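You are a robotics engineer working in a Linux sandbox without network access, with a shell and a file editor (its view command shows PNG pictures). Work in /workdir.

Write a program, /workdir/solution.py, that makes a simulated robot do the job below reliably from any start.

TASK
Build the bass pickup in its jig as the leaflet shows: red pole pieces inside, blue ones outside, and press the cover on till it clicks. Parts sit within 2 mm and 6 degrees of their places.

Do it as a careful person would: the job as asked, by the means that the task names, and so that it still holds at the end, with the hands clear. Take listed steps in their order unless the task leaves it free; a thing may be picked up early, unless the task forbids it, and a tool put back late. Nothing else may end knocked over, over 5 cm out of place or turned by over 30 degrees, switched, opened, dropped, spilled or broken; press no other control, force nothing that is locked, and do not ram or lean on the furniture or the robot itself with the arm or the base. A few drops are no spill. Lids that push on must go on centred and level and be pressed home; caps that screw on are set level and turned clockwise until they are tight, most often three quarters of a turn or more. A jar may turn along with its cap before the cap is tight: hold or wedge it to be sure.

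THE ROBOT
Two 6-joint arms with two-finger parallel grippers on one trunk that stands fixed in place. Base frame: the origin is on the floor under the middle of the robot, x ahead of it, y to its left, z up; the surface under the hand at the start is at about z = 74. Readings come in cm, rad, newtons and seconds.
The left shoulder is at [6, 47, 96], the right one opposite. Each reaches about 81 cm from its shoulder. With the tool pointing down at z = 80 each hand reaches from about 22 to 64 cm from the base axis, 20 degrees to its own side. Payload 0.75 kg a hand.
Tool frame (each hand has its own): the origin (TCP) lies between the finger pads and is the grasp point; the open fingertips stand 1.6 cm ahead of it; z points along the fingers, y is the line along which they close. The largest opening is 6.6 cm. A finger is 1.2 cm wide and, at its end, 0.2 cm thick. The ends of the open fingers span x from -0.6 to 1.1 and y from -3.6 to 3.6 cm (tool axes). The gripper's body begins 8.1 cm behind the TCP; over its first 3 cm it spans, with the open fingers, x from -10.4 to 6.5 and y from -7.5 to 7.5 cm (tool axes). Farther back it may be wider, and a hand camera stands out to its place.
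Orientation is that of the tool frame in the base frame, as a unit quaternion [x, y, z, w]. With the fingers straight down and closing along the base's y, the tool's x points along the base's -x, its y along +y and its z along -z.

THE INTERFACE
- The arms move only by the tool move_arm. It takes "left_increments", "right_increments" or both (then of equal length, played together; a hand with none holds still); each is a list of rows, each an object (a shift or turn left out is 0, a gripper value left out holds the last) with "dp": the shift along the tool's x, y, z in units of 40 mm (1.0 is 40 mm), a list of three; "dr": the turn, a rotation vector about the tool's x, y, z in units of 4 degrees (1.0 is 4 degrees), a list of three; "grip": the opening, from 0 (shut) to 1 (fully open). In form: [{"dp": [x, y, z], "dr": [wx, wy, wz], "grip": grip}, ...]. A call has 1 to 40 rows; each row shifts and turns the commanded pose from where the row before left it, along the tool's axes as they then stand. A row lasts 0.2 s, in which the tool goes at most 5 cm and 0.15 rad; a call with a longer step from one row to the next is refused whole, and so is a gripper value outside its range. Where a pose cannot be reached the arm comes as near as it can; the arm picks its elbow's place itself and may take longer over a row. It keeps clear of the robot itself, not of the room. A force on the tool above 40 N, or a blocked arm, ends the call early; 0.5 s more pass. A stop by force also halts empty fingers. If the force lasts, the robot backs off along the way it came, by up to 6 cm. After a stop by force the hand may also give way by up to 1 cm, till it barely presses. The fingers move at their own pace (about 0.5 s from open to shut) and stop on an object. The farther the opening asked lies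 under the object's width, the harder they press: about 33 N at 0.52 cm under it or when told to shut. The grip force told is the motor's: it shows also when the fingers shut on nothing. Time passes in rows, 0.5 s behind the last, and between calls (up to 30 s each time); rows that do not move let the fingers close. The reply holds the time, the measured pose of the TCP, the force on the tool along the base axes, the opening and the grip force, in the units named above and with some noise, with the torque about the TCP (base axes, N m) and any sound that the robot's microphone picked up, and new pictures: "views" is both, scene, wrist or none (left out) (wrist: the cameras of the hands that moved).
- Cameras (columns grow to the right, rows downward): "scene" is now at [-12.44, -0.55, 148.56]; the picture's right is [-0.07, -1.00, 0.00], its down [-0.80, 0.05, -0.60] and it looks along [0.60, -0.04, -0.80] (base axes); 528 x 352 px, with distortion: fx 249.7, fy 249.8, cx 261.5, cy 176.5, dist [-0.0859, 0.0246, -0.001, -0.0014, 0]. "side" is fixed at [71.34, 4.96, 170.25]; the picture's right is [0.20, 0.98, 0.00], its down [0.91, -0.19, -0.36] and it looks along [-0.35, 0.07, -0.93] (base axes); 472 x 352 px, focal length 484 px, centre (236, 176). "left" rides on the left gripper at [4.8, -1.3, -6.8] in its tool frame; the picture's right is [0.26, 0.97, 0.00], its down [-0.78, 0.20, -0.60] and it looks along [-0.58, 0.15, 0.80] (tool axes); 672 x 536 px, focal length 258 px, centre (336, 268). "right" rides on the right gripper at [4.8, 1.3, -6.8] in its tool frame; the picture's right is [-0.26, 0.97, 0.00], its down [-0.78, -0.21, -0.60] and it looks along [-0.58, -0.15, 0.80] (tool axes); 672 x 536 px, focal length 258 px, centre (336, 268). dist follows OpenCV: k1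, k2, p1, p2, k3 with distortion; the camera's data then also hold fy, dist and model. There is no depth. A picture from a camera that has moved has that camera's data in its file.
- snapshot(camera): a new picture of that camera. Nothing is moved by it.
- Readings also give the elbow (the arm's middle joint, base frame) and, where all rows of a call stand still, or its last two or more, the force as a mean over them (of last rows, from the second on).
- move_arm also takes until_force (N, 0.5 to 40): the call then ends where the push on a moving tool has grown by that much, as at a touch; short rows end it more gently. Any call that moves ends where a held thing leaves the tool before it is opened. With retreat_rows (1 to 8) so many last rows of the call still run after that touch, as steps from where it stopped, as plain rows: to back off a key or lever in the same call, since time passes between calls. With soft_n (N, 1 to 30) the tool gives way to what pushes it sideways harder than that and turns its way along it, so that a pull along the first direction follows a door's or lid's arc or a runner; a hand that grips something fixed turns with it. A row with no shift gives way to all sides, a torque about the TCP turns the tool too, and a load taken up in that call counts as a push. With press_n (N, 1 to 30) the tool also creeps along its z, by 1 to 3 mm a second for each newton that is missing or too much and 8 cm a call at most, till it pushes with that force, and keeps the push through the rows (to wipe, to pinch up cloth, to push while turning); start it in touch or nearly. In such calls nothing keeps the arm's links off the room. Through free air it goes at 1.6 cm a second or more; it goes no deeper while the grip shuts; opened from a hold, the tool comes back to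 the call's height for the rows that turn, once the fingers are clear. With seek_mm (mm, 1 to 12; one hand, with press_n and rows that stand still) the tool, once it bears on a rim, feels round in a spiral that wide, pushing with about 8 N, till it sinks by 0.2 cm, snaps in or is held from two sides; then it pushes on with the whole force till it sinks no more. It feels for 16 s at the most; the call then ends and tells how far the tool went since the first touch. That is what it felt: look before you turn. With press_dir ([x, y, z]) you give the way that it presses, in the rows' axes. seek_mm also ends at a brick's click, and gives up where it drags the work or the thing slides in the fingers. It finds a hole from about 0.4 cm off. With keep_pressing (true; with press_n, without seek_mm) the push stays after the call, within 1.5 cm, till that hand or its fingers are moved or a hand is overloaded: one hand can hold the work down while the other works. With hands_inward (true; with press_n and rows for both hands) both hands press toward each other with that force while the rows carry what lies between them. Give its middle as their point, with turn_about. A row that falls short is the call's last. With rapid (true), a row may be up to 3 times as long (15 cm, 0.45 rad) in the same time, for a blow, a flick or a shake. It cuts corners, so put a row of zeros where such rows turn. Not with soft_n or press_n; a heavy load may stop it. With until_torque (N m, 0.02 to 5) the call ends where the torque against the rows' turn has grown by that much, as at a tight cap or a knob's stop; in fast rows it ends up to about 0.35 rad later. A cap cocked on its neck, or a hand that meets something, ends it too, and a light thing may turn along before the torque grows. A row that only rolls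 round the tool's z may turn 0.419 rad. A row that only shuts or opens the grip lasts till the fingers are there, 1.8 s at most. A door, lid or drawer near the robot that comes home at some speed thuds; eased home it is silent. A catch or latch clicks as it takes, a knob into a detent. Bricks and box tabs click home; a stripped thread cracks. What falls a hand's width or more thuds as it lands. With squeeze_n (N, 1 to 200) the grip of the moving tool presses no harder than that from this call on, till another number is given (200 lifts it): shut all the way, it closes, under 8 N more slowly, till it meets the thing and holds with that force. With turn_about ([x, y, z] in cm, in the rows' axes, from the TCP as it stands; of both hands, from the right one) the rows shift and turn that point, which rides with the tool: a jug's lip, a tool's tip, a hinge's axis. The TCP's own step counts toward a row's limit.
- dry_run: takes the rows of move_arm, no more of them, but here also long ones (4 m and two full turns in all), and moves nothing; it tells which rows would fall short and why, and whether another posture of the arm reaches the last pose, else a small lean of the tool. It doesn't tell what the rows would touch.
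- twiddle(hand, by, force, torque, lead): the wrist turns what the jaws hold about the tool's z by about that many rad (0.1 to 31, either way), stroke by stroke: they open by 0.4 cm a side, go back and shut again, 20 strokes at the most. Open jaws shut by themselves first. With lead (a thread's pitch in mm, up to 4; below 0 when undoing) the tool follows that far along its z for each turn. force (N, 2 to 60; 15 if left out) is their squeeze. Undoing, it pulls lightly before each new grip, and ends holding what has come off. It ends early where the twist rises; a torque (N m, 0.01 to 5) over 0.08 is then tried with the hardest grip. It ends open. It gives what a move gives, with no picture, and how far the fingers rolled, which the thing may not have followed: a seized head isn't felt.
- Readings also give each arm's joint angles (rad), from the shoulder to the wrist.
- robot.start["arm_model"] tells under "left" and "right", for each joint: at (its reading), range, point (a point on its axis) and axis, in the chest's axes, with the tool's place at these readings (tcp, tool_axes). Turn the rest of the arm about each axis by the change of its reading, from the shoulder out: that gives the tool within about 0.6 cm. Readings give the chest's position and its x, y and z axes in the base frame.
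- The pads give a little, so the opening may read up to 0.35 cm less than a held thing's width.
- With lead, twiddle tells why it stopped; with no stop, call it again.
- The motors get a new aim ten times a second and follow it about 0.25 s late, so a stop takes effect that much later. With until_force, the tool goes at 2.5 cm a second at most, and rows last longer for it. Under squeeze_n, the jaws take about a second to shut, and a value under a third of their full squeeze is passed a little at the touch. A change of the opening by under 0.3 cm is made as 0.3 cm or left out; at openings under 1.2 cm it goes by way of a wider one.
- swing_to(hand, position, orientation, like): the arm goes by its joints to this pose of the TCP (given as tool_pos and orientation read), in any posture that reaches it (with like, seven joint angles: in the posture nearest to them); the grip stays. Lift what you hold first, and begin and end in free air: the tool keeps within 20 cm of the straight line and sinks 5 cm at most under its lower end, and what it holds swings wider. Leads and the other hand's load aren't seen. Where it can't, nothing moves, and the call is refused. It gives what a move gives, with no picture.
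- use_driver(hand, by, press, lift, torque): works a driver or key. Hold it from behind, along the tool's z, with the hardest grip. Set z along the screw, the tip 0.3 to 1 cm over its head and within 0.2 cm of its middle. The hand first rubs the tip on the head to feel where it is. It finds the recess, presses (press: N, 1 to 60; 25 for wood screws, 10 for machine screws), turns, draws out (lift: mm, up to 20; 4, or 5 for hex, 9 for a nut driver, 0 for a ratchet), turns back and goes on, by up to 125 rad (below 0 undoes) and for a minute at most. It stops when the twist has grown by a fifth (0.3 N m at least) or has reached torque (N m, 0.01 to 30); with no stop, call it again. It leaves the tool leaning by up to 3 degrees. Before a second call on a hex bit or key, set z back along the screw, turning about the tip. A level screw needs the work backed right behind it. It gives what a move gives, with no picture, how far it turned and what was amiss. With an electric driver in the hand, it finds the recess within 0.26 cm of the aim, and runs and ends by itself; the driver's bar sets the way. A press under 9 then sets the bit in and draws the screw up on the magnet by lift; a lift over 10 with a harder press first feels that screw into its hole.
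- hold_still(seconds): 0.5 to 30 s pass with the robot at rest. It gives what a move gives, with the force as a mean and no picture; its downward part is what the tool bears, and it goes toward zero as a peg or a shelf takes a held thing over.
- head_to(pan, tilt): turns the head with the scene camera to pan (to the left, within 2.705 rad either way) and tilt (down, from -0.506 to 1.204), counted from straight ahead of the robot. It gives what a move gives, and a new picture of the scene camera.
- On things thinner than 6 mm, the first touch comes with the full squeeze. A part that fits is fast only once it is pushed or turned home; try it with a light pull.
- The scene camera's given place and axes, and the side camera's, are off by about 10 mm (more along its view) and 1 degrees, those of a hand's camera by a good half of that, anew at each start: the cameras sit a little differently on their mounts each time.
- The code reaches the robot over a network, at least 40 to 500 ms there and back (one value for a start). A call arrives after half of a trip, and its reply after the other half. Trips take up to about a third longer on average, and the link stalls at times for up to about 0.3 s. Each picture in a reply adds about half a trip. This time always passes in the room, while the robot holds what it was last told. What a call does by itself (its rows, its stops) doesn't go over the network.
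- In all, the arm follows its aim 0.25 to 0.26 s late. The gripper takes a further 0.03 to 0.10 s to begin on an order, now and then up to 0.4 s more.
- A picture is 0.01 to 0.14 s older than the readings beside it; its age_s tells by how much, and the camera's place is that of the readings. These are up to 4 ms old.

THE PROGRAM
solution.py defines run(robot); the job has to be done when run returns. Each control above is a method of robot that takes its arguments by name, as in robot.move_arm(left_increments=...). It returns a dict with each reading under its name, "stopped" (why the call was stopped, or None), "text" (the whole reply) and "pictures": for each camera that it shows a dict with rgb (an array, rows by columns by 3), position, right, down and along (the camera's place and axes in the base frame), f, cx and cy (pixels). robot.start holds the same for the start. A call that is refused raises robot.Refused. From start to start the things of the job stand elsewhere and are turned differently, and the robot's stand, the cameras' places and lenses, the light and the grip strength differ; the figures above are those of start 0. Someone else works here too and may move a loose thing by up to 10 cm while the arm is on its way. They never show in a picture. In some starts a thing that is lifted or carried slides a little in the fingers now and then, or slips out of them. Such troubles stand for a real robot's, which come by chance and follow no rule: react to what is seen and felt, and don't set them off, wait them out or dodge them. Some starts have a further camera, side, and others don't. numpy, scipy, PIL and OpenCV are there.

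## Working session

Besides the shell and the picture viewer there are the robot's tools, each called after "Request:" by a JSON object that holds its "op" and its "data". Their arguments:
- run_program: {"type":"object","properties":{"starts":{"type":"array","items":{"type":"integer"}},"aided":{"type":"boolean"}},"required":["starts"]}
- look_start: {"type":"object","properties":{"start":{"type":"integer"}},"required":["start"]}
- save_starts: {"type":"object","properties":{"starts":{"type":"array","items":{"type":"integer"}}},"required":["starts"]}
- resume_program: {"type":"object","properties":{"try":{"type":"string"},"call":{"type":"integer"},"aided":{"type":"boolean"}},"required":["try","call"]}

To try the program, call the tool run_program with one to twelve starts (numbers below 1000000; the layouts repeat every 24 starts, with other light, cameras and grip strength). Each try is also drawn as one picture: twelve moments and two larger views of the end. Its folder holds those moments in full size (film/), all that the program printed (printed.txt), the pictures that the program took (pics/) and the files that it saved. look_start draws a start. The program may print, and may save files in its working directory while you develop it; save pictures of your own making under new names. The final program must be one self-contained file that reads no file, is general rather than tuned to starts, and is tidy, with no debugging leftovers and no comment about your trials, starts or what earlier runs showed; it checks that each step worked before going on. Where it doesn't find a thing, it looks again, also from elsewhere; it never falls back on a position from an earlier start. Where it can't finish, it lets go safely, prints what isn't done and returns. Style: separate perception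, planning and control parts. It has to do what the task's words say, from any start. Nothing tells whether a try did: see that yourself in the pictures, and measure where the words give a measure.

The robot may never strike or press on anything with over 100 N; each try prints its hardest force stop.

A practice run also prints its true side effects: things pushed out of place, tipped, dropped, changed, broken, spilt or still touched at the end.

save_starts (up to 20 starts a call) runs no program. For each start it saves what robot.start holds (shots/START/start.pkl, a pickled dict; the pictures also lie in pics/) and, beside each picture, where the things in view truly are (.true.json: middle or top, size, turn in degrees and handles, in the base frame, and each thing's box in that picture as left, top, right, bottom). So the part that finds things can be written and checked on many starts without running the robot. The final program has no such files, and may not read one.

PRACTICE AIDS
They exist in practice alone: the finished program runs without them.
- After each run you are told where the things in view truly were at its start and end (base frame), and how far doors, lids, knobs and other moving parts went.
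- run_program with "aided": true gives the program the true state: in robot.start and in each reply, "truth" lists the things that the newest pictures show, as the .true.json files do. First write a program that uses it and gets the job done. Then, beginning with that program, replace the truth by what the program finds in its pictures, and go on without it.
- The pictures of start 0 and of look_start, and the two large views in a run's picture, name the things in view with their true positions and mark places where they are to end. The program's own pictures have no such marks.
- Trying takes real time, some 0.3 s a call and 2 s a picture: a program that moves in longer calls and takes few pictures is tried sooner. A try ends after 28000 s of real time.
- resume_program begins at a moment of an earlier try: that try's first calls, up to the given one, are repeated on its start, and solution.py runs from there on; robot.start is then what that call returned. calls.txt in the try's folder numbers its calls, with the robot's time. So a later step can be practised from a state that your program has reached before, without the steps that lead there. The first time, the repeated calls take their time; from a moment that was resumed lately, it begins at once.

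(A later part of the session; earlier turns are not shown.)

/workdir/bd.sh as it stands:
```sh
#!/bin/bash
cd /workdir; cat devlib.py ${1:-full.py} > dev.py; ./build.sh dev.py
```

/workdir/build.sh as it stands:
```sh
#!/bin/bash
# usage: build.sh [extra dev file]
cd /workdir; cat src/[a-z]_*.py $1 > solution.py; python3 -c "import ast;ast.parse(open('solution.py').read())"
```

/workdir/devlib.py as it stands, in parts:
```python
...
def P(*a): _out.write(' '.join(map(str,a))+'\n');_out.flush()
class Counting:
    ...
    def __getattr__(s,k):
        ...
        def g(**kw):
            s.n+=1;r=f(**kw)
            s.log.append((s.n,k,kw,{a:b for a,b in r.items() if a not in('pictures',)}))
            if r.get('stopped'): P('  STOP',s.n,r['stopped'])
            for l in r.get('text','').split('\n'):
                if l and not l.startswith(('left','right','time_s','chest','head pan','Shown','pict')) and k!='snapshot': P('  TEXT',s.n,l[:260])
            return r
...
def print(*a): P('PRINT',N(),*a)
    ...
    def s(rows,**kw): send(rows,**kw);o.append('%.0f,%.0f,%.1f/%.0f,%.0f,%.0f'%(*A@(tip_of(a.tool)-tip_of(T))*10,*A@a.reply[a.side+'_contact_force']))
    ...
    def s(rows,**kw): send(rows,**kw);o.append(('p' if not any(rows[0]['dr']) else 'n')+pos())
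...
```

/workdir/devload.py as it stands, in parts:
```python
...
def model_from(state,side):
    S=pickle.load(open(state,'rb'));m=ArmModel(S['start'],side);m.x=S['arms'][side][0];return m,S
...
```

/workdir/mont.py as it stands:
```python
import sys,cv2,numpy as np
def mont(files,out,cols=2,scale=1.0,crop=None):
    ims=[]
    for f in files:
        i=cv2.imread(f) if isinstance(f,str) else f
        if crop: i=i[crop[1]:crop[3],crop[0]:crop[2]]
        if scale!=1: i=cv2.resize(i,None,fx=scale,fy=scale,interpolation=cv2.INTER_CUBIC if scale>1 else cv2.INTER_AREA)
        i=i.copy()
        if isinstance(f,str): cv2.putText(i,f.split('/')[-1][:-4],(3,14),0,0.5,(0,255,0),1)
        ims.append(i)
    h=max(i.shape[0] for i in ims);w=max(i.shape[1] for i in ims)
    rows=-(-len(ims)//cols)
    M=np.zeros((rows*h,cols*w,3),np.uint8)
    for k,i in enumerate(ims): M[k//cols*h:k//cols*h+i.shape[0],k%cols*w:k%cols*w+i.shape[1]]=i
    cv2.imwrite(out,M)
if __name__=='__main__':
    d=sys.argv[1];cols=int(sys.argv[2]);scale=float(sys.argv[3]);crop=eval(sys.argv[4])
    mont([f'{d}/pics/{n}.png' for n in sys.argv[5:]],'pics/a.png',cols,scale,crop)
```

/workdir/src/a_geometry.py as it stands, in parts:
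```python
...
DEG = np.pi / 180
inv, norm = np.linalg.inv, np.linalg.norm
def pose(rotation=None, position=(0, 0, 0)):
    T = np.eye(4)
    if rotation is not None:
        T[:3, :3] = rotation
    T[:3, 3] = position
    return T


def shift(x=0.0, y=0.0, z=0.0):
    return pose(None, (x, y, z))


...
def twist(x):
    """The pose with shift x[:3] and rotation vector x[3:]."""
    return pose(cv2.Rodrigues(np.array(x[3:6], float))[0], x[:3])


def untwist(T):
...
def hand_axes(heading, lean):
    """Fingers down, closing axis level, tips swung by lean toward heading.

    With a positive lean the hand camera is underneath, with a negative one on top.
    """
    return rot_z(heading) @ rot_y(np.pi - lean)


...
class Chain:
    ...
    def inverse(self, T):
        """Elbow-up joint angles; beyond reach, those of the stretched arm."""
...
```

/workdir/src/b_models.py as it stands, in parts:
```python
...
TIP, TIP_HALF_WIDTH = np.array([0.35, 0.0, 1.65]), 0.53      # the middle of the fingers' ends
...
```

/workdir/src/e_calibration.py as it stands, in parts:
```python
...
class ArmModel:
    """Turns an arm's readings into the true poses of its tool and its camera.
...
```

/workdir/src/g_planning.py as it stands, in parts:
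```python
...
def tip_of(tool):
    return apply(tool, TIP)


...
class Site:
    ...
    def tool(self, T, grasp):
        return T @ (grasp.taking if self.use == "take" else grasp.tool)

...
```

Request:
{"op": "run_program", "data": {"starts": [20,15,7,17,6,10,0,2], "aided": true}}

```text
start 20: the program ran to its end; ended at 725 s after 387 calls; force stops 3, the hardest at 67 N; side effects: none; picture: runs/025_start20/film.png
truly, at the start (base frame, cm): cream coil middle [55.7, -15.4, 74.6], turned 10.0 degrees; black coil middle [38.0, -0.3, 74.6], turned 7.0 degrees; tall red pole piece middle [43.1, 5.5, 75.0], turned -90.0 degrees; tall red pole piece middle [45.3, 0.3, 75.0], turned -21.0 degrees; tall red pole piece middle [48.7, -9.1, 75.0], turned -104.0 degrees; tall red pole piece middle [67.0, 26.5, 75.0], turned -58.0 degrees; short blue pole piece middle [49.3, 3.0, 74.9], turned 41.0 degrees; short blue pole piece middle [34.6, 5.0, 74.9], turned -87.0 degrees; short blue pole piece middle [47.7, 24.9, 74.9], turned -81.0 degrees; short blue pole piece middle [51.6, -10.1, 74.9], turned 82.0 degrees; pickup cover middle [52.5, -26.2, 74.9], turned 52.0 degrees; pickup baseplate middle [57.0, 0.0, 76.0], turned -90.0 degrees
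truly, at the end (base frame, cm): cream coil middle [55.7, -15.4, 74.6], turned 10.0 degrees; black coil middle [38.1, -6.3, 74.6], turned 178.0 degrees; short blue pole piece middle [26.0, 22.8, 74.5], turned 10.0 degrees; pickup cover middle [52.5, -26.2, 74.9], turned 52.0 degrees; pickup baseplate middle [57.0, 0.0, 76.0], turned -90.0 degrees; pickup leaflet middle [81.8, -9.0, 87.3], turned -87.0 degrees; red scrap tray middle [51.0, -61.8, 75.4], turned -90.0 degrees; thumb nut middle [50.7, -77.2, 88.2], turned -90.0 degrees

start 15: the program ran to its end; ended at 834 s after 399 calls; force stops 2, the hardest at 69 N; side effects: none; picture: runs/025_start15/film.png
truly, at the start (base frame, cm): cream coil middle [45.6, -8.5, 74.6], turned -57.0 degrees; black coil middle [66.8, 18.8, 74.6], turned -88.0 degrees; tall red pole piece middle [41.8, 34.7, 75.0], turned -65.0 degrees; tall red pole piece middle [63.8, 25.6, 75.0], turned -79.0 degrees; tall red pole piece middle [32.8, 18.2, 75.0], turned 38.0 degrees; tall red pole piece middle [41.7, 3.2, 75.0], turned 75.0 degrees; short blue pole piece middle [40.4, 14.4, 74.9], turned 41.0 degrees; short blue pole piece middle [64.3, 3.2, 74.9], turned -102.0 degrees; short blue pole piece middle [53.2, -9.6, 74.9], turned 161.0 degrees; short blue pole piece middle [63.7, 32.4, 74.9], turned -148.0 degrees; pickup cover middle [61.9, -30.5, 74.9], turned 173.0 degrees; pickup baseplate middle [57.0, 5.0, 76.0], turned -90.0 degrees
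truly, at the end (base frame, cm): cream coil middle [45.6, -8.5, 74.6], turned -57.0 degrees; black coil middle [32.3, 0.0, 74.6], turned 2.0 degrees; tall red pole piece middle [41.8, 34.7, 75.0], turned -65.0 degrees; tall red pole piece middle [63.8, 25.6, 75.0], turned -79.0 degrees; tall red pole piece middle [32.8, 18.2, 75.0], turned 38.0 degrees; tall red pole piece middle [41.7, 3.2, 75.0], turned 75.0 degrees; short blue pole piece middle [40.4, 14.4, 74.9], turned 41.0 degrees; short blue pole piece middle [64.3, 3.2, 74.9], turned -102.0 degrees; short blue pole piece middle [53.2, -9.6, 74.9], turned 161.0 degrees; short blue pole piece middle [63.7, 32.4, 74.9], turned -148.0 degrees; pickup cover middle [61.9, -30.5, 74.9], turned 173.0 degrees; red scrap tray middle [51.0, -56.8, 75.4], turned -90.0 degrees; thumb nut middle [50.7, -72.2, 88.2], turned -90.0 degrees

start 7: the program ran to its end; ended at 1783 s after 1266 calls; force stops 7, the hardest at 52 N; side effects: none; picture: runs/025_start7/film.png
truly, at the start (base frame, cm): cream coil middle [61.5, 12.7, 74.6], turned -117.0 degrees; black coil middle [41.8, 12.1, 74.6], turned 48.0 degrees; tall red pole piece middle [40.5, 33.5, 75.0], turned -20.0 degrees; tall red pole piece middle [59.8, 3.2, 75.0], turned -77.0 degrees; tall red pole piece middle [35.5, 3.0, 75.0], turned 87.0 degrees; tall red pole piece middle [48.2, -1.1, 75.0], turned 112.0 degrees; short blue pole piece middle [42.8, 2.4, 74.9], turned -48.0 degrees; short blue pole piece middle [43.4, 21.1, 74.9], turned 51.0 degrees; short blue pole piece middle [52.9, -0.3, 74.9], turned 37.0 degrees; short blue pole piece middle [42.3, 26.4, 74.9], turned -128.0 degrees; pickup cover middle [42.3, -18.9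, 74.9], turned -169.0 degrees; pickup baseplate middle [52.0, 10.0, 76.0], turned -90.0 degrees
truly, at the end (base frame, cm): cream coil middle [51.5, 9.8, 76.7], turned 91.0 degrees; black coil middle [53.7, 9.8, 76.7], turned 91.0 degrees; tall red pole piece middle [53.7, 10.8, 77.1], turned 102.0 degrees; tall red pole piece middle [51.5, 8.8, 77.1], turned -101.0 degrees; tall red pole piece middle [53.8, 8.9, 77.1], turned 170.0 degrees; tall red pole piece middle [51.5, 10.7, 77.1], turned 79.0 degrees; short blue pole piece middle [51.4, 12.6, 77.0], turned -56.0 degrees; short blue pole piece middle [53.8, 7.0, 77.0], turned 147.0 degrees; short blue pole piece middle [51.5, 6.9, 77.0], turned 124.0 degrees; short blue pole piece middle [53.7, 12.7, 77.0], turned 57.0 degrees; pickup cover middle [52.7, 9.8, 76.9], turned 91.0 degrees; red scrap tray middle [46.0, -51.8, 75.4], turned -90.0 degrees; thumb nut middle [45.7, -67.2, 88.2], turned -90.0 degrees; silver-topped valve middle [45.7, -72.6, 81.1], turned -90.0 degrees; valve cage middle [45.7, -75.0, 82.6], turned -90.0 degrees; silver-topped valve middle [45.7, -77.4, 81.1], turned -90.0 degrees

start 17: the program ran to its end; ended at 2151 s after 1278 calls; force stops 8, the hardest at 52 N; side effects: none; picture: runs/025_start17/film.png
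truly, at the start (base frame, cm): cream coil middle [59.4, 18.1, 74.6], turned 86.0 degrees; black coil middle [57.2, -33.8, 74.6], turned -98.0 degrees; tall red pole piece middle [40.7, 10.7, 75.0], turned -80.0 degrees; tall red pole piece middle [36.7, -0.6, 75.0], turned -47.0 degrees; tall red pole piece middle [52.1, 25.6, 75.8], turned -153.0 degrees; tall red pole piece middle [51.9, -12.8, 75.0], turned -160.0 degrees; short blue pole piece middle [42.2, 21.3, 74.9], turned 127.0 degrees; short blue pole piece middle [60.3, 7.7, 74.9], turned -60.0 degrees; short blue pole piece middle [44.2, -5.6, 74.9], turned -178.0 degrees; short blue pole piece middle [47.8, 27.0, 74.5], turned 175.0 degrees; pickup cover middle [45.4, -21.4, 74.9], turned -145.0 degrees; pickup baseplate middle [52.0, 0.0, 76.0], turned -90.0 degrees
truly, at the end (base frame, cm): cream coil middle [50.9, 0.1, 76.3], turned 90.0 degrees; black coil middle [53.2, 0.0, 76.3], turned -90.0 degrees; tall red pole piece middle [51.0, -0.9, 76.7], turned -34.0 degrees; tall red pole piece middle [53.2, 1.0, 76.7], turned 80.0 degrees; tall red pole piece middle [51.0, 1.0, 76.7], turned -101.0 degrees; tall red pole piece middle [53.2, -0.9, 76.7], turned -54.0 degrees; short blue pole piece middle [53.2, 2.9, 76.6], turned -78.0 degrees; short blue pole piece middle [50.9, 2.9, 76.6], turned -56.0 degrees; short blue pole piece middle [53.2, -2.8, 76.6], turned -124.0 degrees; short blue pole piece middle [50.9, -2.8, 76.6], turned 46.0 degrees; pickup cover middle [52.0, 0.0, 76.6], turned 91.0 degrees; red scrap tray middle [46.0, -61.8, 75.4], turned -90.0 degrees; thumb nut middle [45.7, -77.2, 88.2], turned -90.0 degrees

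start 6: the program ran to its end; ended at 1489 s after 818 calls; force stops 0; side effects: none; picture: runs/025_start6/film.png
truly, at the start (base frame, cm): cream coil middle [44.1, -16.1, 74.6], turned 15.0 degrees; black coil middle [63.1, 27.8, 74.6], turned -53.0 degrees; tall red pole piece middle [49.6, 39.0, 75.0], turned -89.0 degrees; tall red pole piece middle [49.5, 35.2, 75.8], turned -57.0 degrees; tall red pole piece middle [52.0, -1.5, 75.0], turned -41.0 degrees; tall red pole piece middle [53.5, 46.1, 75.0], turned -91.0 degrees; short blue pole piece middle [43.1, 16.5, 74.9], turned 129.0 degrees; short blue pole piece middle [34.7, 14.9, 74.9], turned 156.0 degrees; short blue pole piece middle [40.6, -1.9, 74.9], turned -111.0 degrees; pickup cover middle [41.3, 5.3, 74.9], turned 152.0 degrees; pickup baseplate middle [52.0, 10.0, 76.0], turned -90.0 degrees; pickup leaflet middle [79.8, 13.3, 87.3], turned -95.0 degrees
truly, at the end (base frame, cm): cream coil middle [50.9, 10.0, 76.3], turned 90.0 degrees; black coil middle [53.1, 10.0, 76.3], turned -90.0 degrees; tall red pole piece middle [53.1, 11.0, 76.7], turned 90.0 degrees; tall red pole piece middle [53.1, 9.0, 76.7], turned 34.0 degrees; tall red pole piece middle [50.8, 9.5, 77.5], turned 109.0 degrees; tall red pole piece middle [51.1, 11.6, 77.5], turned -35.0 degrees; short blue pole piece middle [43.1, 16.5, 74.9], turned 129.0 degrees; short blue pole piece middle [61.5, 11.4, 74.9], turned -134.0 degrees; short blue pole piece middle [40.6, -1.9, 74.9], turned -111.0 degrees; pickup cover middle [41.3, 5.3, 74.9], turned 152.0 degrees; amplifier leaflet middle [77.3, -75.0, 87.3], turned -90.0 degrees; valve retainer middle [45.7, -75.0, 85.1], turned -90.0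 degrees; amplifier chassis middle [47.9, -75.0, 81.3], turned -90.0 degrees; valve cage middle [45.7, -75.0, 82.6], turned -90.0 degrees; red scrap tray middle [46.0, -51.8, 75.4], turned -90.0 degrees

start 10: the program ran to its end; ended at 1236 s after 720 calls; force stops 11, the hardest at 49 N; side effects: pk plate was pushed out of place; picture: runs/025_start10/film.png
truly, at the start (base frame, cm): cream coil middle [62.1, -20.5, 74.6], turned 100.0 degrees; black coil middle [37.7, -15.3, 74.6], turned -86.0 degrees; tall red pole piece middle [44.9, 21.6, 75.0], turned 174.0 degrees; tall red pole piece middle [41.5, -12.1, 75.0], turned 155.0 degrees; tall red pole piece middle [44.7, 10.9, 75.0], turned -115.0 degrees; tall red pole piece middle [45.5, -7.4, 75.0], turned -162.0 degrees; short blue pole piece middle [36.1, 5.3, 74.9], turned -13.0 degrees; short blue pole piece middle [40.3, 14.6, 74.9], turned 156.0 degrees; short blue pole piece middle [44.4, 30.8, 74.9], turned 50.0 degrees; pickup cover middle [33.6, -27.3, 74.9], turned -27.0 degrees; pickup baseplate middle [52.0, 0.0, 76.0], turned -90.0 degrees
truly, at the end (base frame, cm): cream coil middle [37.0, 0.0, 74.9], turned -90.0 degrees; black coil middle [39.3, -0.1, 74.9], turned -90.0 degrees; tall red pole piece middle [39.3, 0.9, 75.3], turned -24.0 degrees; tall red pole piece middle [39.3, -1.0, 75.3], turned -55.0 degrees; tall red pole piece middle [37.0, 0.9, 75.3], turned -35.0 degrees; tall red pole piece middle [37.0, -1.0, 75.3], turned -56.0 degrees; short blue pole piece middle [39.3, -2.9, 75.2], turned 12.0 degrees; short blue pole piece middle [37.0, -2.9, 75.2], turned 101.0 degrees; short blue pole piece middle [37.0, 2.8, 75.2], turned -34.0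 degrees; short blue pole piece middle [39.3, 2.8, 75.2], turned -146.0 degrees; pickup cover middle [38.2, -0.1, 75.2], turned 90.0 degrees; red scrap tray middle [46.0, -61.8, 75.4], turned -90.0 degrees; thumb nut middle [45.7, -77.2, 88.2], turned -90.0 degrees

start 0: the program ran to its end; ended at 2209 s after 1048 calls; force stops 4, the hardest at 51 N; side effects: none; picture: runs/025_start0/film.png
truly, at the start (base frame, cm): cream coil middle [40.3, -12.1, 74.6], turned 0.0 degrees; black coil middle [44.7, -20.4, 74.6], turned -53.0 degrees; tall red pole piece middle [41.1, 5.2, 75.0], turned 100.0 degrees; tall red pole piece middle [38.1, 12.2, 75.0], turned -32.0 degrees; tall red pole piece middle [47.2, -1.2, 75.0], turned 26.0 degrees; tall red pole piece middle [41.4, -0.5, 75.0], turned -176.0 degrees; short blue pole piece middle [49.9, 45.8, 74.9], turned -130.0 degrees; short blue pole piece middle [59.4, 14.1, 74.9], turned -76.0 degrees; short blue pole piece middle [41.1, 17.0, 74.9], turned 55.0 degrees; pickup cover middle [54.5, -17.5, 74.9], turned -110.0 degrees; pickup baseplate middle [52.0, 10.0, 76.0], turned -90.0 degrees; pickup leaflet middle [72.6, 16.3, 87.3], turned -91.0 degrees
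truly, at the end (base frame, cm): cream coil middle [53.3, 10.0, 76.5], turned 87.0 degrees; black coil middle [55.5, 9.9, 76.8], turned -93.0 degrees; tall red pole piece middle [55.6, 10.8, 77.2], turned -171.0 degrees; tall red pole piece middle [53.3, 10.9, 76.9], turned 31.0 degrees; tall red pole piece middle [53.2, 9.0, 76.9], turned 9.0 degrees; tall red pole piece middle [55.5, 8.9, 77.2], turned -171.0 degrees; short blue pole piece middle [55.4, 7.0, 77.1], turned 144.0 degrees; short blue pole piece middle [53.4, 12.8, 76.9], turned -81.0 degrees; short blue pole piece middle [53.2, 7.1, 76.8], turned -14.0 degrees; short blue pole piece middle [55.7, 12.7, 77.1], turned 144.0 degrees; pickup cover middle [54.4, 9.9, 76.9], turned -93.0 degrees; red scrap tray middle [46.0, -51.8, 75.4], turned -90.0 degrees; thumb nut middle [45.7, -67.2, 88.2], turned -90.0 degrees; silver-topped valve middle [45.7, -72.6, 81.1], turned -90.0 degrees; valve cage middle [45.7, -75.0, 82.6], turned -90.0 degrees; silver-topped valve middle [45.7, -77.4, 81.1], turned -90.0 degrees

start 2: the program ran to its end; ended at 1372 s after 754 calls; force stops 0; side effects: none; picture: runs/025_start2/film.png
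truly, at the start (base frame, cm): cream coil middle [49.9, -14.4, 74.6], turned -158.0 degrees; black coil middle [59.8, -1.1, 74.6], turned -161.0 degrees; tall red pole piece middle [48.0, 38.9, 75.0], turned -142.0 degrees; tall red pole piece middle [41.7, 19.2, 75.0], turned -132.0 degrees; tall red pole piece middle [39.4, -4.6, 75.0], turned -121.0 degrees; tall red pole piece middle [54.3, 44.2, 75.0], turned -37.0 degrees; short blue pole piece middle [56.1, 25.5, 74.9], turned -94.0 degrees; short blue pole piece middle [63.4, 6.5, 74.9], turned 73.0 degrees; short blue pole piece middle [33.3, 27.9, 74.9], turned -39.0 degrees; short blue pole piece middle [65.5, 15.1, 74.9], turned 94.0 degrees; pickup cover middle [55.4, -30.7, 74.9], turned 24.0 degrees; pickup baseplate middle [52.0, 10.0, 76.0], turned -90.0 degrees
truly, at the end (base frame, cm): cream coil middle [50.8, 10.0, 76.3], turned 89.0 degrees; black coil middle [53.1, 10.1, 76.3], turned 89.0 degrees; tall red pole piece middle [53.1, 9.1, 76.7], turned -53.0 degrees; tall red pole piece middle [53.1, 11.0, 76.7], turned -23.0 degrees; tall red pole piece middle [50.8, 9.1, 76.7], turned -122.0 degrees; tall red pole piece middle [50.8, 11.0, 76.7], turned 39.0 degrees; short blue pole piece middle [50.9, 12.9, 76.6], turned -55.0 degrees; short blue pole piece middle [51.5, 6.9, 77.5], turned 90.0 degrees; short blue pole piece middle [53.1, 12.9, 76.6], turned 53.0 degrees; short blue pole piece middle [53.1, 7.2, 76.6], turned 56.0 degrees; pickup cover middle [55.4, -30.7, 74.9], turned 24.0 degrees; red scrap tray middle [46.0, -51.8, 75.4], turned -90.0 degrees; silver-topped valve middle [45.7, -72.6, 81.1], turned -90.0 degrees; valve cage middle [45.7, -75.0, 82.6], turned -90.0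 degrees; silver-topped valve middle [45.7, -77.4, 81.1], turned -90.0 degrees; amplifier chassis middle [47.9, -75.0, 81.3], turned -90.0 degrees
```

```bash
cd /workdir; for s in 20 15; do echo "== $s"; grep -E "PRINT|STOP|PLAN|END|seating|^cal|grip|held" runs/025_start$s/dev.txt | cut -c1-170 | head -42; done
```

```text
== 20
cal left 9 [ 0.00 -0.35  0.34 -1.45  1.68  0.03] [55.91 -0.49 75.70] -90.5 [1 4 1 2 1 2 2 1 3]
cal right 9 [ 1.25 -0.13  0.35 -1.87 -1.46 -3.61] [56.91  0.53 75.70] -89.1 [1 2 1 1 1 1 3 2 2]
PLAN 62 black coil [37.88 -0.06] seat L  lean -45 off 2.8 cost 8.1 span 51.8 58.3 (0.4s)
  grip 101 0.0
PRINT 102 Trying again: the fingers did not close on the black coil.
  STOP 103 stopped in row 8 (left hand): the force on the tool passed its limit at 40 N (the readings are from after the stop); the commanded pose is now the measured one
PRINT 103 Trying again: the left arm was stopped: stopped in row 8 (left hand): the force on the tool passed its limit at 40 N (the readings are from after the stop); the
PLAN 105 black coil [37.95 -0.08] [38.00 -6.00] R  lean -6 off 0.0 cost 1.3 span 54.7 53.7 (1.4s)
  held 125 [2.0 -0.5 -7.6|0.2 -0.7 -0.4]
PLAN 141 black coil [38.13 -5.92] seat L  lean -45 off 2.8 cost 8.1 span 55.0 58.3 (0.1s)
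  grip 180 0.0
PRINT 181 Trying again: the fingers did not close on the black coil.
  STOP 184 stopped in row 2 (left hand): the force on the tool passed its limit at 49 N (the readings are from after the stop); the commanded pose is now the measured one
PRINT 184 Trying again: the left arm was stopped: stopped in row 2 (left hand): the force on the tool passed its limit at 49 N (the readings are from after the stop); the
PLAN 186 black coil [38.29 -5.93] [38.00 -6.00] R  lean -6 off 0.0 cost 0.1 span 53.7 53.7 (0.4s)
  held 203 [-0.0 -0.4 -0.6|0.3 -0.8 0.2]
PLAN 242 black coil [38.05 -6.12] seat L  lean -45 off 2.8 cost 8.1 span 55.0 58.3 (0.1s)
  grip 280 0.0
PRINT 281 Trying again: the fingers did not close on the black coil.
PLAN 293 black coil [22.82 31.13] seat L  lean -45 off 2.8 cost 8.1 span 36.9 58.3 (0.2s)
  grip 332 0.0
PRINT 333 Trying again: the fingers did not close on the black coil.
PLAN 335 black coil [ 53.82 -18.99] [36.00 -3.00] R  lean -6 off 0.0 cost 0.0 span 55.8 55.9 (0.4s)
PRINT 338 Trying again: the black coil is not where it was.
PLAN 340 black coil [38.02 -6.12] [36.00 -3.00] R  lean -6 off 0.0 cost 1.1 span 53.4 55.9 (0.9s)
  grip 378 0.0
PRINT 379 Trying again: the fingers did not close on the black coil.
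PLAN 382 black coil [37.91 -6.04] seat L  lean -45 off 2.8 cost 8.1 span 55.0 58.3 (0.4s)
  STOP 383 stopped in row 8 (right hand): the force on the tool passed its limit at 67 N (the readings are from after the stop); the commanded pose is now the measured on
PRINT 383 Trying again: the right arm was stopped: stopped in row 8 (right hand): the force on the tool passed its limit at 67 N (the readings are from after the stop); t
PLAN 383 black coil [37.91 -6.04] seat L  lean -45 off 2.8 cost 8.1 span 55.0 58.3 (0.4s)
PRINT 386 Trying again: the black coil is not where it was.
PRINT 386 Stopped: the black coil could not be fitted. Not fitted: black coil, cream coil, red pole, red pole, red pole, red pole, blue pole, blue pole, blue pole, blue p
END 387 13:39:55 cpu 48 mem 267
== 15
cal left 10 [ 0.00 -0.31  0.08 -3.67 -1.47 -1.69] [56.66  3.59 75.70] -91.2 [5 1 1 4 2 4 3 2 3]
cal right 9 [-0.41  0.28 -0.07 -2.11  2.13 -1.87] [57.02  4.05 75.70] -90.8 [1 1 1 4 2 3 1 4 2]
PLAN 63 black coil [67.02 17.71] [32.00  0.00] L skew 20 lean -39 off 1.0 cost 6.8 span 57.9 48.5 (0.3s)
  held 80 [-1.1 -0.9 -1.1|0.0 0.2 0.5]
PLAN 114 black coil [32.18 -0.50] seat L  lean -45 off 2.0 cost 6.6 span 48.2 58.4 (0.0s)
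PRINT 116 Trying again: the black coil is not where it was.
PLAN 121 black coil [32.63 -1.33] seat L  lean -45 off 2.0 cost 6.6 span 50.1 58.4 (0.0s)
PRINT 124 Trying again: the black coil is not where it was.
PLAN 127 black coil [32.35 -1.04] seat L  lean -45 off 2.0 cost 7.8 span 49.8 58.4 (0.1s)
  STOP 167 stopped in row 16 (left hand): the arm was blocked (upper arm on something outside); the commanded pose is now the measured one
PRINT 167 Trying again: the left arm was stopped: stopped in row 16 (left hand): the arm was blocked (upper arm on something outside); the commanded pose is now the measu
PLAN 167 black coil [32.22 -0.75] seat L  lean -45 off 2.0 cost 6.6 span 49.6 58.4 (0.0s)
  grip 205 0.0
PRINT 206 Trying again: the fingers did not close on the black coil.
PLAN 209 black coil [32.25 -0.64] seat L  lean -45 off 2.0 cost 6.6 span 49.5 58.4 (0.0s)
  grip 247 0.0
PRINT 248 Trying again: the fingers did not close on the black coil.
PLAN 256 black coil [32.26 -0.61] seat L  lean -45 off 2.0 cost 6.6 span 49.3 58.4 (0.0s)
PRINT 259 Trying again: the black coil is not where it was.
PLAN 265 black coil [32.30 -0.74] seat L  lean -45 off 2.0 cost 7.6 span 49.6 58.4 (0.1s)
  grip 303 0.0
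PRINT 304 Trying again: the fingers did not close on the black coil.
PLAN none black coil redp(41.6,2.5) redp(33.0,17.5) blup(53.0,-10.5) blup(40.5,13.6) crec(45.4,-9.3) covo(61.3,-31.4) redp(42.2,34.0) blup(64.1,31.5) redp(64.1,24.6) blup
PRINT 337 Trying again: no black coil is in reach.
  STOP 343 stopped in row 4 (left hand): the force on the tool passed its limit at 40 N (the readings are from after the stop); the commanded pose is now the measured one
PRINT 343 Trying again: the left arm was stopped: stopped in row 4 (left hand): the force on the tool passed its limit at 40 N (the readings are from after the stop); the
PLAN none black coil redp(41.6,2.5) redp(34.7,16.9) blup(53.0,-10.5) blup(41.7,13.0) crec(45.4,-9.3) covo(61.3,-31.4) redp(42.2,34.0) blup(64.1,31.5) redp(64.1,24.6) blup
PRINT 389 Trying again: no black coil is in reach.
  STOP 398 stopped in row 14 (left hand): the force on the tool passed its limit at 69 N (the readings are from after the stop); the commanded pose is now the measured on
PRINT 398 Trying again: the left arm was stopped: stopped in row 14 (left hand): the force on the tool passed its limit at 69 N (the readings are from after the stop); th
PRINT 398 Stopped: the black coil could not be fitted. Not fitted: black coil, cream coil, red pole, red pole, red pole, red pole, blue pole, blue pole, blue pole, blue p
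END 399 13:42:54 cpu 116 mem 266
```

```bash
cd /workdir && for s in 17 7 10 0; do echo "== $s"; awk '/PLAN.*cover/{f=1} f' runs/025_start$s/dev.txt | grep -E "bear|STOP|fitted|TEXT|PRINT|plate" | cut -c1-260 | head -14; done
```

```text
== 17
  fitted 646 cover [0.2 0.5 1.6|1.9 -0.3 0.9]
  TEXT 661 heard: snap
  bear 657 5.0 False 2,0,-0.5/11,1,10 2,0,-0.5/7,1,14 2,0,-0.8/0,0,16 2,1,-1.8/-3,0,21 3,1,-1.8/-5,2,26 2,1,-2.0/-8,2,33 5,1,-1.6/-9,1,32 6,1,-2.0/-5,2,36 8,0,-1.6/-6,2,37 1,1,-1.2/-6,-2,4
  fitted 671 cover [0.0 -0.0 -0.4|0.6 0.3 0.1]
  STOP 689 stopped in row 4 (right hand): the force on the tool passed its limit at 52 N (the readings are from after the stop); the commanded pose is now the measured one
  TEXT 689 stops so far: 1, the hardest at 52 N
  TEXT 689 stopped in row 4 (right hand): the force on the tool passed its limit at 52 N (the readings are from after the stop); the commanded pose is now the measured one
  bear 680 6.0 False 1,-0,-0.2/6,-1,10 1,-0,-0.2/7,0,15 1,-0,-0.3/4,0,19 1,-0,-0.3/2,-0,22 2,-0,-0.4/-7,0,26 4,-0,-0.5/-1,-1,30 5,-0,-0.5/-1,-1,34 5,-0,-0.5/1,-1,38
PRINT 689 Trying again: the right arm was stopped: stopped in row 4 (right hand): the force on the tool passed its limit at 52 N (the readings are from after the stop); the commanded pose is now the measured one.
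  TEXT 690 stops so far: 1, the hardest at 52 N
  TEXT 691 stops so far: 1, the hardest at 52 N
  TEXT 693 stops so far: 1, the hardest at 52 N
  TEXT 695 stops so far: 1, the hardest at 52 N
  TEXT 697 stops so far: 1, the hardest at 52 N
== 7
  fitted 638 cover [0.2 -0.5 1.6|-0.1 -0.4 0.2]
  TEXT 647 heard: snap
  STOP 651 stopped in row 4 (left hand): the force on the tool passed its limit at 48 N (the readings are from after the stop); the commanded pose is now the measured one
  TEXT 651 stops so far: 1, the hardest at 48 N
  TEXT 651 stopped in row 4 (left hand): the force on the tool passed its limit at 48 N (the readings are from after the stop); the commanded pose is now the measured one
  bear 644 5.0 False 2,-0,-0.7/9,2,11 2,0,-0.8/10,0,13 2,0,-1.7/6,2,18 2,0,-1.8/2,2,24 2,1,-1.9/-3,2,31 3,1,-1.9/-6,2,35
PRINT 651 Trying again: the left arm was stopped: stopped in row 4 (left hand): the force on the tool passed its limit at 48 N (the readings are from after the stop); the commanded pose is now the measured one.
  TEXT 652 stops so far: 1, the hardest at 48 N
  TEXT 654 stops so far: 1, the hardest at 48 N
  TEXT 656 stops so far: 1, the hardest at 48 N
  TEXT 658 stops so far: 1, the hardest at 48 N
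  TEXT 660 stops so far: 1, the hardest at 48 N
  TEXT 662 stops so far: 1, the hardest at 48 N
  TEXT 664 stops so far: 1, the hardest at 48 N
== 10
  fitted 601 cover [-0.3 0.3 0.9|0.4 0.7 -0.9]
  TEXT 626 heard: snap
  STOP 631 stopped in row 4 (right hand): the force on the tool passed its limit at 49 N (the readings are from after the stop); the commanded pose is now the measured one
  TEXT 631 stops so far: 1, the hardest at 49 N
  TEXT 631 stopped in row 4 (right hand): the force on the tool passed its limit at 49 N (the readings are from after the stop); the commanded pose is now the measured one
  bear 622 5.0 False 1,-0,-0.2/7,1,7 1,0,-0.4/5,1,12 1,0,-0.7/6,1,14 1,1,-1.3/4,1,16 1,1,-1.4/-2,1,22 1,1,-1.5/-7,1,26 1,1,-1.9/-5,1,32 3,1,-2.0/-6,2,34
PRINT 631 Trying again: the right arm was stopped: stopped in row 4 (right hand): the force on the tool passed its limit at 49 N (the readings are from after the stop); the commanded pose is now the measured one.
  TEXT 632 stops so far: 1, the hardest at 49 N
  TEXT 634 stops so far: 1, the hardest at 49 N
  TEXT 636 stops so far: 1, the hardest at 49 N
  TEXT 638 stops so far: 1, the hardest at 49 N
  TEXT 640 stops so far: 1, the hardest at 49 N
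  TEXT 642 stops so far: 1, the hardest at 49 N
  TEXT 644 stops so far: 1, the hardest at 49 N
== 0
  fitted 622 cover [-0.2 0.1 0.8|0.4 0.6 -0.3]
  TEXT 635 heard: snap
  STOP 639 stopped in row 4 (left hand): the force on the tool passed its limit at 49 N (the readings are from after the stop); the commanded pose is now the measured one
  TEXT 639 stops so far: 1, the hardest at 49 N
  TEXT 639 stopped in row 4 (left hand): the force on the tool passed its limit at 49 N (the readings are from after the stop); the commanded pose is now the measured one
  bear 632 5.0 False 1,0,-0.1/8,1,9 1,0,-0.5/7,2,15 1,0,-1.6/1,1,19 1,0,-1.6/0,1,26 1,0,-1.8/-1,1,30 2,0,-1.9/-0,2,37
PRINT 639 Trying again: the left arm was stopped: stopped in row 4 (left hand): the force on the tool passed its limit at 49 N (the readings are from after the stop); the commanded pose is now the measured one.
  TEXT 640 stops so far: 1, the hardest at 49 N
  TEXT 642 stops so far: 1, the hardest at 49 N
  TEXT 644 stops so far: 1, the hardest at 49 N
  TEXT 646 stops so far: 1, the hardest at 49 N
  TEXT 648 stops so far: 1, the hardest at 49 N
  TEXT 650 stops so far: 1, the hardest at 49 N
  TEXT 651 stops so far: 1, the hardest at 49 N
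```

```bash
cd /workdir && sed -i "s/'Shown','pict')/'Shown','pict','stops so far','stopped in')/" devlib.py && sed -i '/stops so far/d;/TEXT.*stopped in/d' runs/025_*/dev.txt && grep -h TEXT runs/025*/dev.txt | sed 's/TEXT [0-9]*//' | sort | uniq -c | sort -rn | head; grep -E "lower|located" runs/025_start20/dev.txt | cut -c1-150 | head -12;  grep -E "lower|located" runs/025_start15/dev.txt | cut -c1-150| head -12; grep -h END runs/025*/dev.txt; grep -h -m1 checkpoint runs/025*/dev.txt
```

```text
    185    hardest press of base, trunk or arm so far: 58 N
      4    heard: snap
      1    the left upper arm leant on something, up to 59 N
      1    the left upper arm leant on something, up to 11 N
  lower 67 0.05 34 n-0.6,12.3,35.1
  lower 110 0.05 12 p0.0,-0.3,-0.9
  lower 126 -0.10 14 n1.5,-0.5,-0.3
  lower 146 0.05 34 n-3.7,11.4,32.0
  located 189 [-1.3 0.7 1.4|-0.3 0.2 -0.1] redp(45.2,0.7) redp(42.9,5.9) blup(49.2,3.5) blup(47.3,25.7) crec(55.8,-14.9) covo(52.7,-25.9) redp(48.6,-8
  lower 191 0.05 9 n-0.1,-0.4,-0.3
  lower 204 -0.10 15 n-0.2,0.2,-0.2
  lower 246 0.05 34 n-2.7,12.9,26.6
  located 295 [-18.2 -0.7 0.3|0.3 -0.2 0.6] 
  located 298 [-19.3 0.0 0.0|-0.0 0.0 -0.1] 
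  lower 298 0.05 34 n475.6,-135.9,39.9
  located 338 [0.0 -0.0 0.0|0.0 -0.0 0.0] redp(45.2,0.7) redp(42.9,5.9) blup(49.2,3.5) blup(47.2,25.5) crec(55.8,-14.9) covo(52.8,-25.9) redp(48.7,-8.
  lower 67 0.05 9 p-0.6,-0.3,-0.4
  lower 81 -0.10 32 n5.3,-0.9,62.1
  located 116 [0.0 -0.0 0.0|-0.0 0.0 -0.0] redp(41.7,2.6) redp(33.1,17.8) blup(53.0,-10.5) blup(40.7,13.8) crec(45.4,-9.3) covo(61.3,-31.4) redp(42.2,
  located 124 [0.0 0.0 0.0|0.0 0.0 -0.0] redp(41.7,2.6) redp(33.0,17.5) blup(53.0,-10.5) blup(40.3,13.8,L) crec(45.4,-9.3) covo(61.3,-31.4) redp(42.2,
  lower 133 0.05 31 n-589.7,-44.2,796.1
  lower 171 0.05 34 n7.4,-11.5,77.8
  lower 213 0.05 34 n-170.7,-218.1,396.0
  located 259 [0.0 0.0 0.0|0.0 0.0 -0.0] redp(41.6,2.5) redp(33.0,17.5) blup(53.0,-10.5) blup(40.5,13.6) crec(45.4,-9.3) covo(61.3,-31.4) redp(42.2,34
  lower 269 0.05 34 n-46.4,110.2,661.3
END 1048 14:45:58 cpu 1806 mem 279
END 720 14:04:03 cpu 40 mem 267
END 399 13:42:54 cpu 116 mem 266
END 1278 14:28:22 cpu 178 mem 260
END 754 13:58:06 cpu 66 mem 268
END 387 13:39:55 cpu 48 mem 267
END 818 14:10:36 cpu 68 mem 270
END 1266 14:26:27 cpu 122 mem 275
checkpoint 54 t=185 13:29:15
checkpoint 49 t=160 13:28:31
checkpoint 63 t=189 13:29:29
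checkpoint 62 t=186 13:29:24
checkpoint 60 t=195 13:29:07
checkpoint 62 t=219 13:29:33
checkpoint 60 t=229 13:29:59
checkpoint 52 t=164 13:28:34
```

View /workdir/runs/025_start15/film.png

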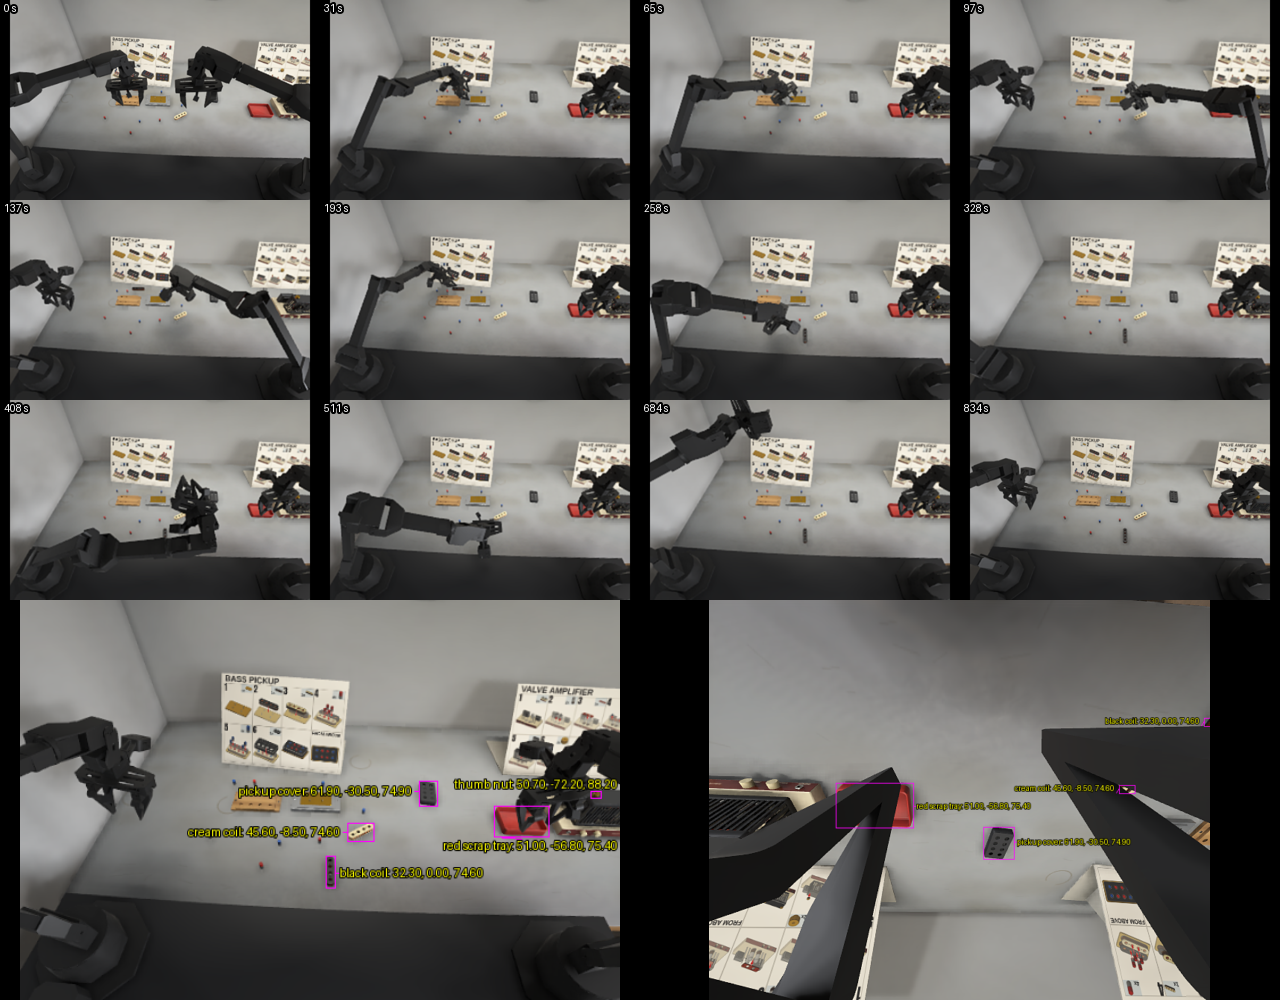

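```bash
cd /workdir && cat > lg.py <<'E'
from devload import *
def show(run,a,b,side,step=1):
    L=pickle.load(open(run+'/log.pkl','rb'));m,S=model_from(sorted(glob.glob(run+'/state_*.pkl'))[0],side);cmd=m.chain.at_start
    for n,k,kw,r in L:
        if k!='move_arm' or side+'_increments' not in kw: continue
        for row in kw[side+'_increments']: cmd=cmd@twist(np.r_[np.array(row.get('dp',[0,0,0]))*4,np.array(row.get('dr',[0,0,0]))*4*DEG])
        T=pose(Rotation.from_quat(r[side+'_orientation']).as_matrix(),r[side+'_tool_pos']);q=m.chain.inverse(T)
        if a<=n<=b and (n-a)%step==0: print(n,len(kw[side+'_increments']),'t%.0f'%r['time_s'],'tip',tip_of(m.tool(q)).round(1),'q',np.array(r[side+'_joint angles'])[[0,1,3,4,5,6]],'lead',((m.chain.inverse(cmd)-q)*1000).round().astype(int),'F',np.round(r[side+'_contact_force']).astype(int),'STOP'*bool(r['stopped']))
        if r['stopped']: cmd=T
if __name__=='__main__': show('runs/'+sys.argv[1],int(sys.argv[2]),int(sys.argv[3]),sys.argv[4],int(sys.argv[5]) if len(sys.argv)>5 else 1)
E
python3 lg.py 025_start20 62 71 left; python3 lg.py 025_start20 80 103 left 11; echo; python3 lg.py 025_start15 77 86 left;  python3 lg.py 025_start15 112 136 left 2
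```

```text
64 31 t233 tip [ 35.80   0.70  81.70] q [ 1.30  0.80  1.32 -0.91  1.08 -1.21] lead [-26  35 -25  27 -13  26] F [-4 13  4] 
66 14 t237 tip [ 36.20   0.60  78.60] q [ 1.29  0.87  1.30 -0.93  1.04 -1.18] lead [-30  37 -10  33 -20  -5] F [-4 11  5] 
68 1 t238 tip [ 36.20   0.50  78.70] q [ 1.29  0.87  1.30 -0.94  1.04 -1.17] lead [-49  42  -2  42 -32  12] F [-2  7  4] 
69 1 t239 tip [ 36.20   0.40  78.70] q [ 1.29  0.87  1.30 -0.94  1.04 -1.17] lead [-68  45  -8  49 -36  29] F [-2  8  5] 
70 1 t240 tip [ 36.20   0.40  78.70] q [ 1.29  0.87  1.30 -0.94  1.04 -1.17] lead [-87  44  -5  57 -42  44] F [-2  8  4] 
71 1 t241 tip [ 36.20   0.40  78.60] q [ 1.29  0.87  1.30 -0.94  1.04 -1.17] lead [-106   47   -5   66  -50   57] F [-2  8  4] 
80 1 t248 tip [ 36.20   0.40  78.60] q [ 1.29  0.87  1.30 -0.94  1.04 -1.17] lead [-271   47   -6  143 -110  189] F [-1  5  2] 
91 1 t257 tip [ 36.20   0.30  78.50] q [ 1.29  0.87  1.30 -0.94  1.04 -1.17] lead [-478   47   -6  225 -159  354] F [ 0  4  3] 
102 1 t266 tip [ 36.20   0.30  78.40] q [ 1.29  0.88  1.30 -0.94  1.03 -1.17] lead [-652   48   44  367 -235  383] F [-1  6  2] 

77 13 t208 tip [ 66.30  18.60  80.40] q [ 0.28  1.06  0.80  0.59  1.00  1.90] lead [  0 -37   4  13  -4  -6] F [15 -5 -7] 
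78 40 t217 tip [ 34.20   5.30  81.40] q [ 1.20  0.63  1.53 -0.69  1.00 -0.85] lead [ 1 -1 -2 -2 -6 12] F [-4 11  2] 
79 12 t218 tip [ 31.70   1.10  81.00] q [ 1.32  0.69  1.50 -0.87  1.00 -1.25] lead [-30  84 -15  69 -51  15] F [-3  8  2] 
81 15 t222 tip [ 31.60   1.20  80.90] q [ 1.32  0.69  1.50 -0.87  1.00 -1.26] lead [-29 118 -11  92 -82 -23] F [-2  8  4] 
82 1 t223 tip [ 31.60   1.20  80.90] q [ 1.32  0.69  1.50 -0.87  1.00 -1.26] lead [ -47  127   -9  115 -104   28] F [-2  7  3] 
83 1 t223 tip [ 31.60   1.10  80.90] q [ 1.32  0.69  1.50 -0.87  1.00 -1.26] lead [ -65  124    7  149 -137   62] F [-2 12  4] 
84 1 t224 tip [ 31.60   1.10  80.90] q [ 1.32  0.69  1.50 -0.87  1.00 -1.27] lead [ -84  126   13  180 -165   97] F [-3 11  4] 
85 1 t225 tip [ 31.60   1.10  80.90] q [ 1.32  0.69  1.50 -0.87  1.00 -1.27] lead [-103  130   17  210 -192  134] F [-3 10  4] 
86 1 t226 tip [ 31.60   1.00  80.90] q [ 1.32  0.69  1.50 -0.87  1.00 -1.27] lead [-121  128   23  242 -221  169] F [-3 10  3] 
112 1 t248 tip [31.00 -0.60 81.20] q [ 1.35  0.71  1.47 -0.89  0.98 -1.33] lead [-288  128  216  505 -248  271] F [-1  5  2] 
114 9 t252 tip [ 34.80  15.90  82.30] q [ 1.02  0.40  1.86 -0.55  0.89 -0.73] lead [-329  303 -389  351   96  593] F [ 6 -9 -4] 
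120 9 t271 tip [ 14.70  25.00  84.70] q [ 1.46 -0.30  2.69 -0.63  0.57  0.35] lead [  710   733 -1090  -954   276 -1848] F [ 2 -7 -2] 
122 40 t276 tip [ 29.80  15.60  96.50] q [ 0.81 -0.12  2.07  0.27  0.82 -3.06] lead [ -588   904  -665  1271   261 -1822] F [-6  6 -3] 
126 16 t284 tip [ 30.10  16.20  91.70] q [ 0.80 -0.06  2.18  0.33  0.63 -1.48] lead [  -27   507  -611    20   213 -3686] F [ 2 -1  5] 
128 40 t289 tip [ 30.10  13.20  97.60] q [ 0.86 -0.05  1.93  0.20  0.92 -3.06] lead [ -545   822  -508  1200   164 -1836] F [-4  6 -4] 
132 17 t295 tip [ 26.00  10.80  93.30] q [ 1.12 -0.02  2.07 -0.21  0.69 -2.43] lead [ -281   871  -636   835   336 -1295] F [ 2 -1  5] 
134 5 t297 tip [ 17.70   5.10  95.50] q [ 1.18 -0.04  2.09  0.48  0.59 -2.48] lead [ -267   902  -675  1674    24 -1945] F [  4 -10   0] 
136 3 t300 tip [ 15.70  -3.50 107.10] q [ 1.03  0.19  1.70  1.23  1.11 -3.02] lead [-253  634 -459  273 -956 -189] F [-5  8 -2] 
```

```bash
cd /workdir && cat > exp6.py <<'E'
def run(robot):
    m=ArmModel(robot.start,'left');ch=m.chain;first=True
    def row(a,b): s=untwist(inv(a)@b);return {"dp":(s[:3]/4).tolist(),"dr":(s[3:]/(4*DEG)).tolist()}
    R=[]
    for heading,lean in ((0,0),(180,-45),(180,-30),(180,-15),(0,45),(0,30),(90,-45),(135,-45),(90,0),(180,0)):
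        for y,z in ((10,74.7),(10,79),(10,85)):
            poses=[pose(hand_axes(heading*DEG,lean*DEG),(x,y,z))@shift(*-TIP) for x in np.arange(46,12,-1.0)]
            mid=pose(hand_axes(heading*DEG/2,0),(42,y,92));L=[ch.at_start,mid]+poses
            r=robot.dry_run(left_increments=[row(a,b) for a,b in zip(L,L[1:])])
            if first: P({k:v for k,v in r.items()});first=False
            P(heading,lean,y,z,r['text'][:330].replace('\n',' | '));R.append((heading,lean,y,z,r))
    pickle.dump(R,open('dry.pkl','wb'))
E
./bd.sh exp6.py; python3 - <<'E'
import cv2,numpy as np
a=cv2.imread('/workdir/start0/pics/000_scene.png');b=cv2.imread('/workdir/start0/pics/000_side.png')
g=lambda i:(255*(i/255.)**.5).astype(np.uint8)
cv2.imwrite('/workdir/pics/a.png',np.hstack([g(a),g(b)]))
E
```

```text
(no output)
```

Request:
{"op": "run_program", "data": {"starts": [20], "aided": true}}

```text
start 20: the program ran to its end; ended at 3 s after 30 calls; force stops 0; side effects: none; picture: runs/026_start20/film.png
truly, at the start (base frame, cm): cream coil middle [55.7, -15.4, 74.6], turned 10.0 degrees; black coil middle [38.0, -0.3, 74.6], turned 7.0 degrees; tall red pole piece middle [43.1, 5.5, 75.0], turned -90.0 degrees; tall red pole piece middle [45.3, 0.3, 75.0], turned -21.0 degrees; tall red pole piece middle [48.7, -9.1, 75.0], turned -104.0 degrees; tall red pole piece middle [67.0, 26.5, 75.0], turned -58.0 degrees; short blue pole piece middle [49.3, 3.0, 74.9], turned 41.0 degrees; short blue pole piece middle [34.6, 5.0, 74.9], turned -87.0 degrees; short blue pole piece middle [47.7, 24.9, 74.9], turned -81.0 degrees; short blue pole piece middle [51.6, -10.1, 74.9], turned 82.0 degrees; pickup cover middle [52.5, -26.2, 74.9], turned 52.0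 degrees; pickup baseplate middle [57.0, 0.0, 76.0], turned -90.0 degrees
truly, at the end (base frame, cm): cream coil middle [55.7, -15.4, 74.6], turned 10.0 degrees; black coil middle [38.0, -0.3, 74.6], turned 7.0 degrees; tall red pole piece middle [43.1, 5.5, 75.0], turned -90.0 degrees; tall red pole piece middle [45.3, 0.3, 75.0], turned -21.0 degrees; tall red pole piece middle [48.7, -9.1, 75.0], turned -104.0 degrees; tall red pole piece middle [67.0, 26.5, 75.0], turned -58.0 degrees; short blue pole piece middle [49.3, 3.0, 74.9], turned 41.0 degrees; short blue pole piece middle [34.6, 5.0, 74.9], turned -87.0 degrees; short blue pole piece middle [47.7, 24.9, 74.9], turned -81.0 degrees; short blue pole piece middle [51.6, -10.1, 74.9], turned 82.0 degrees; pickup cover middle [52.5, -26.2, 74.9], turned 52.0 degrees; pickup baseplate middle [57.0, 0.0, 76.0], turned -90.0 degrees
```

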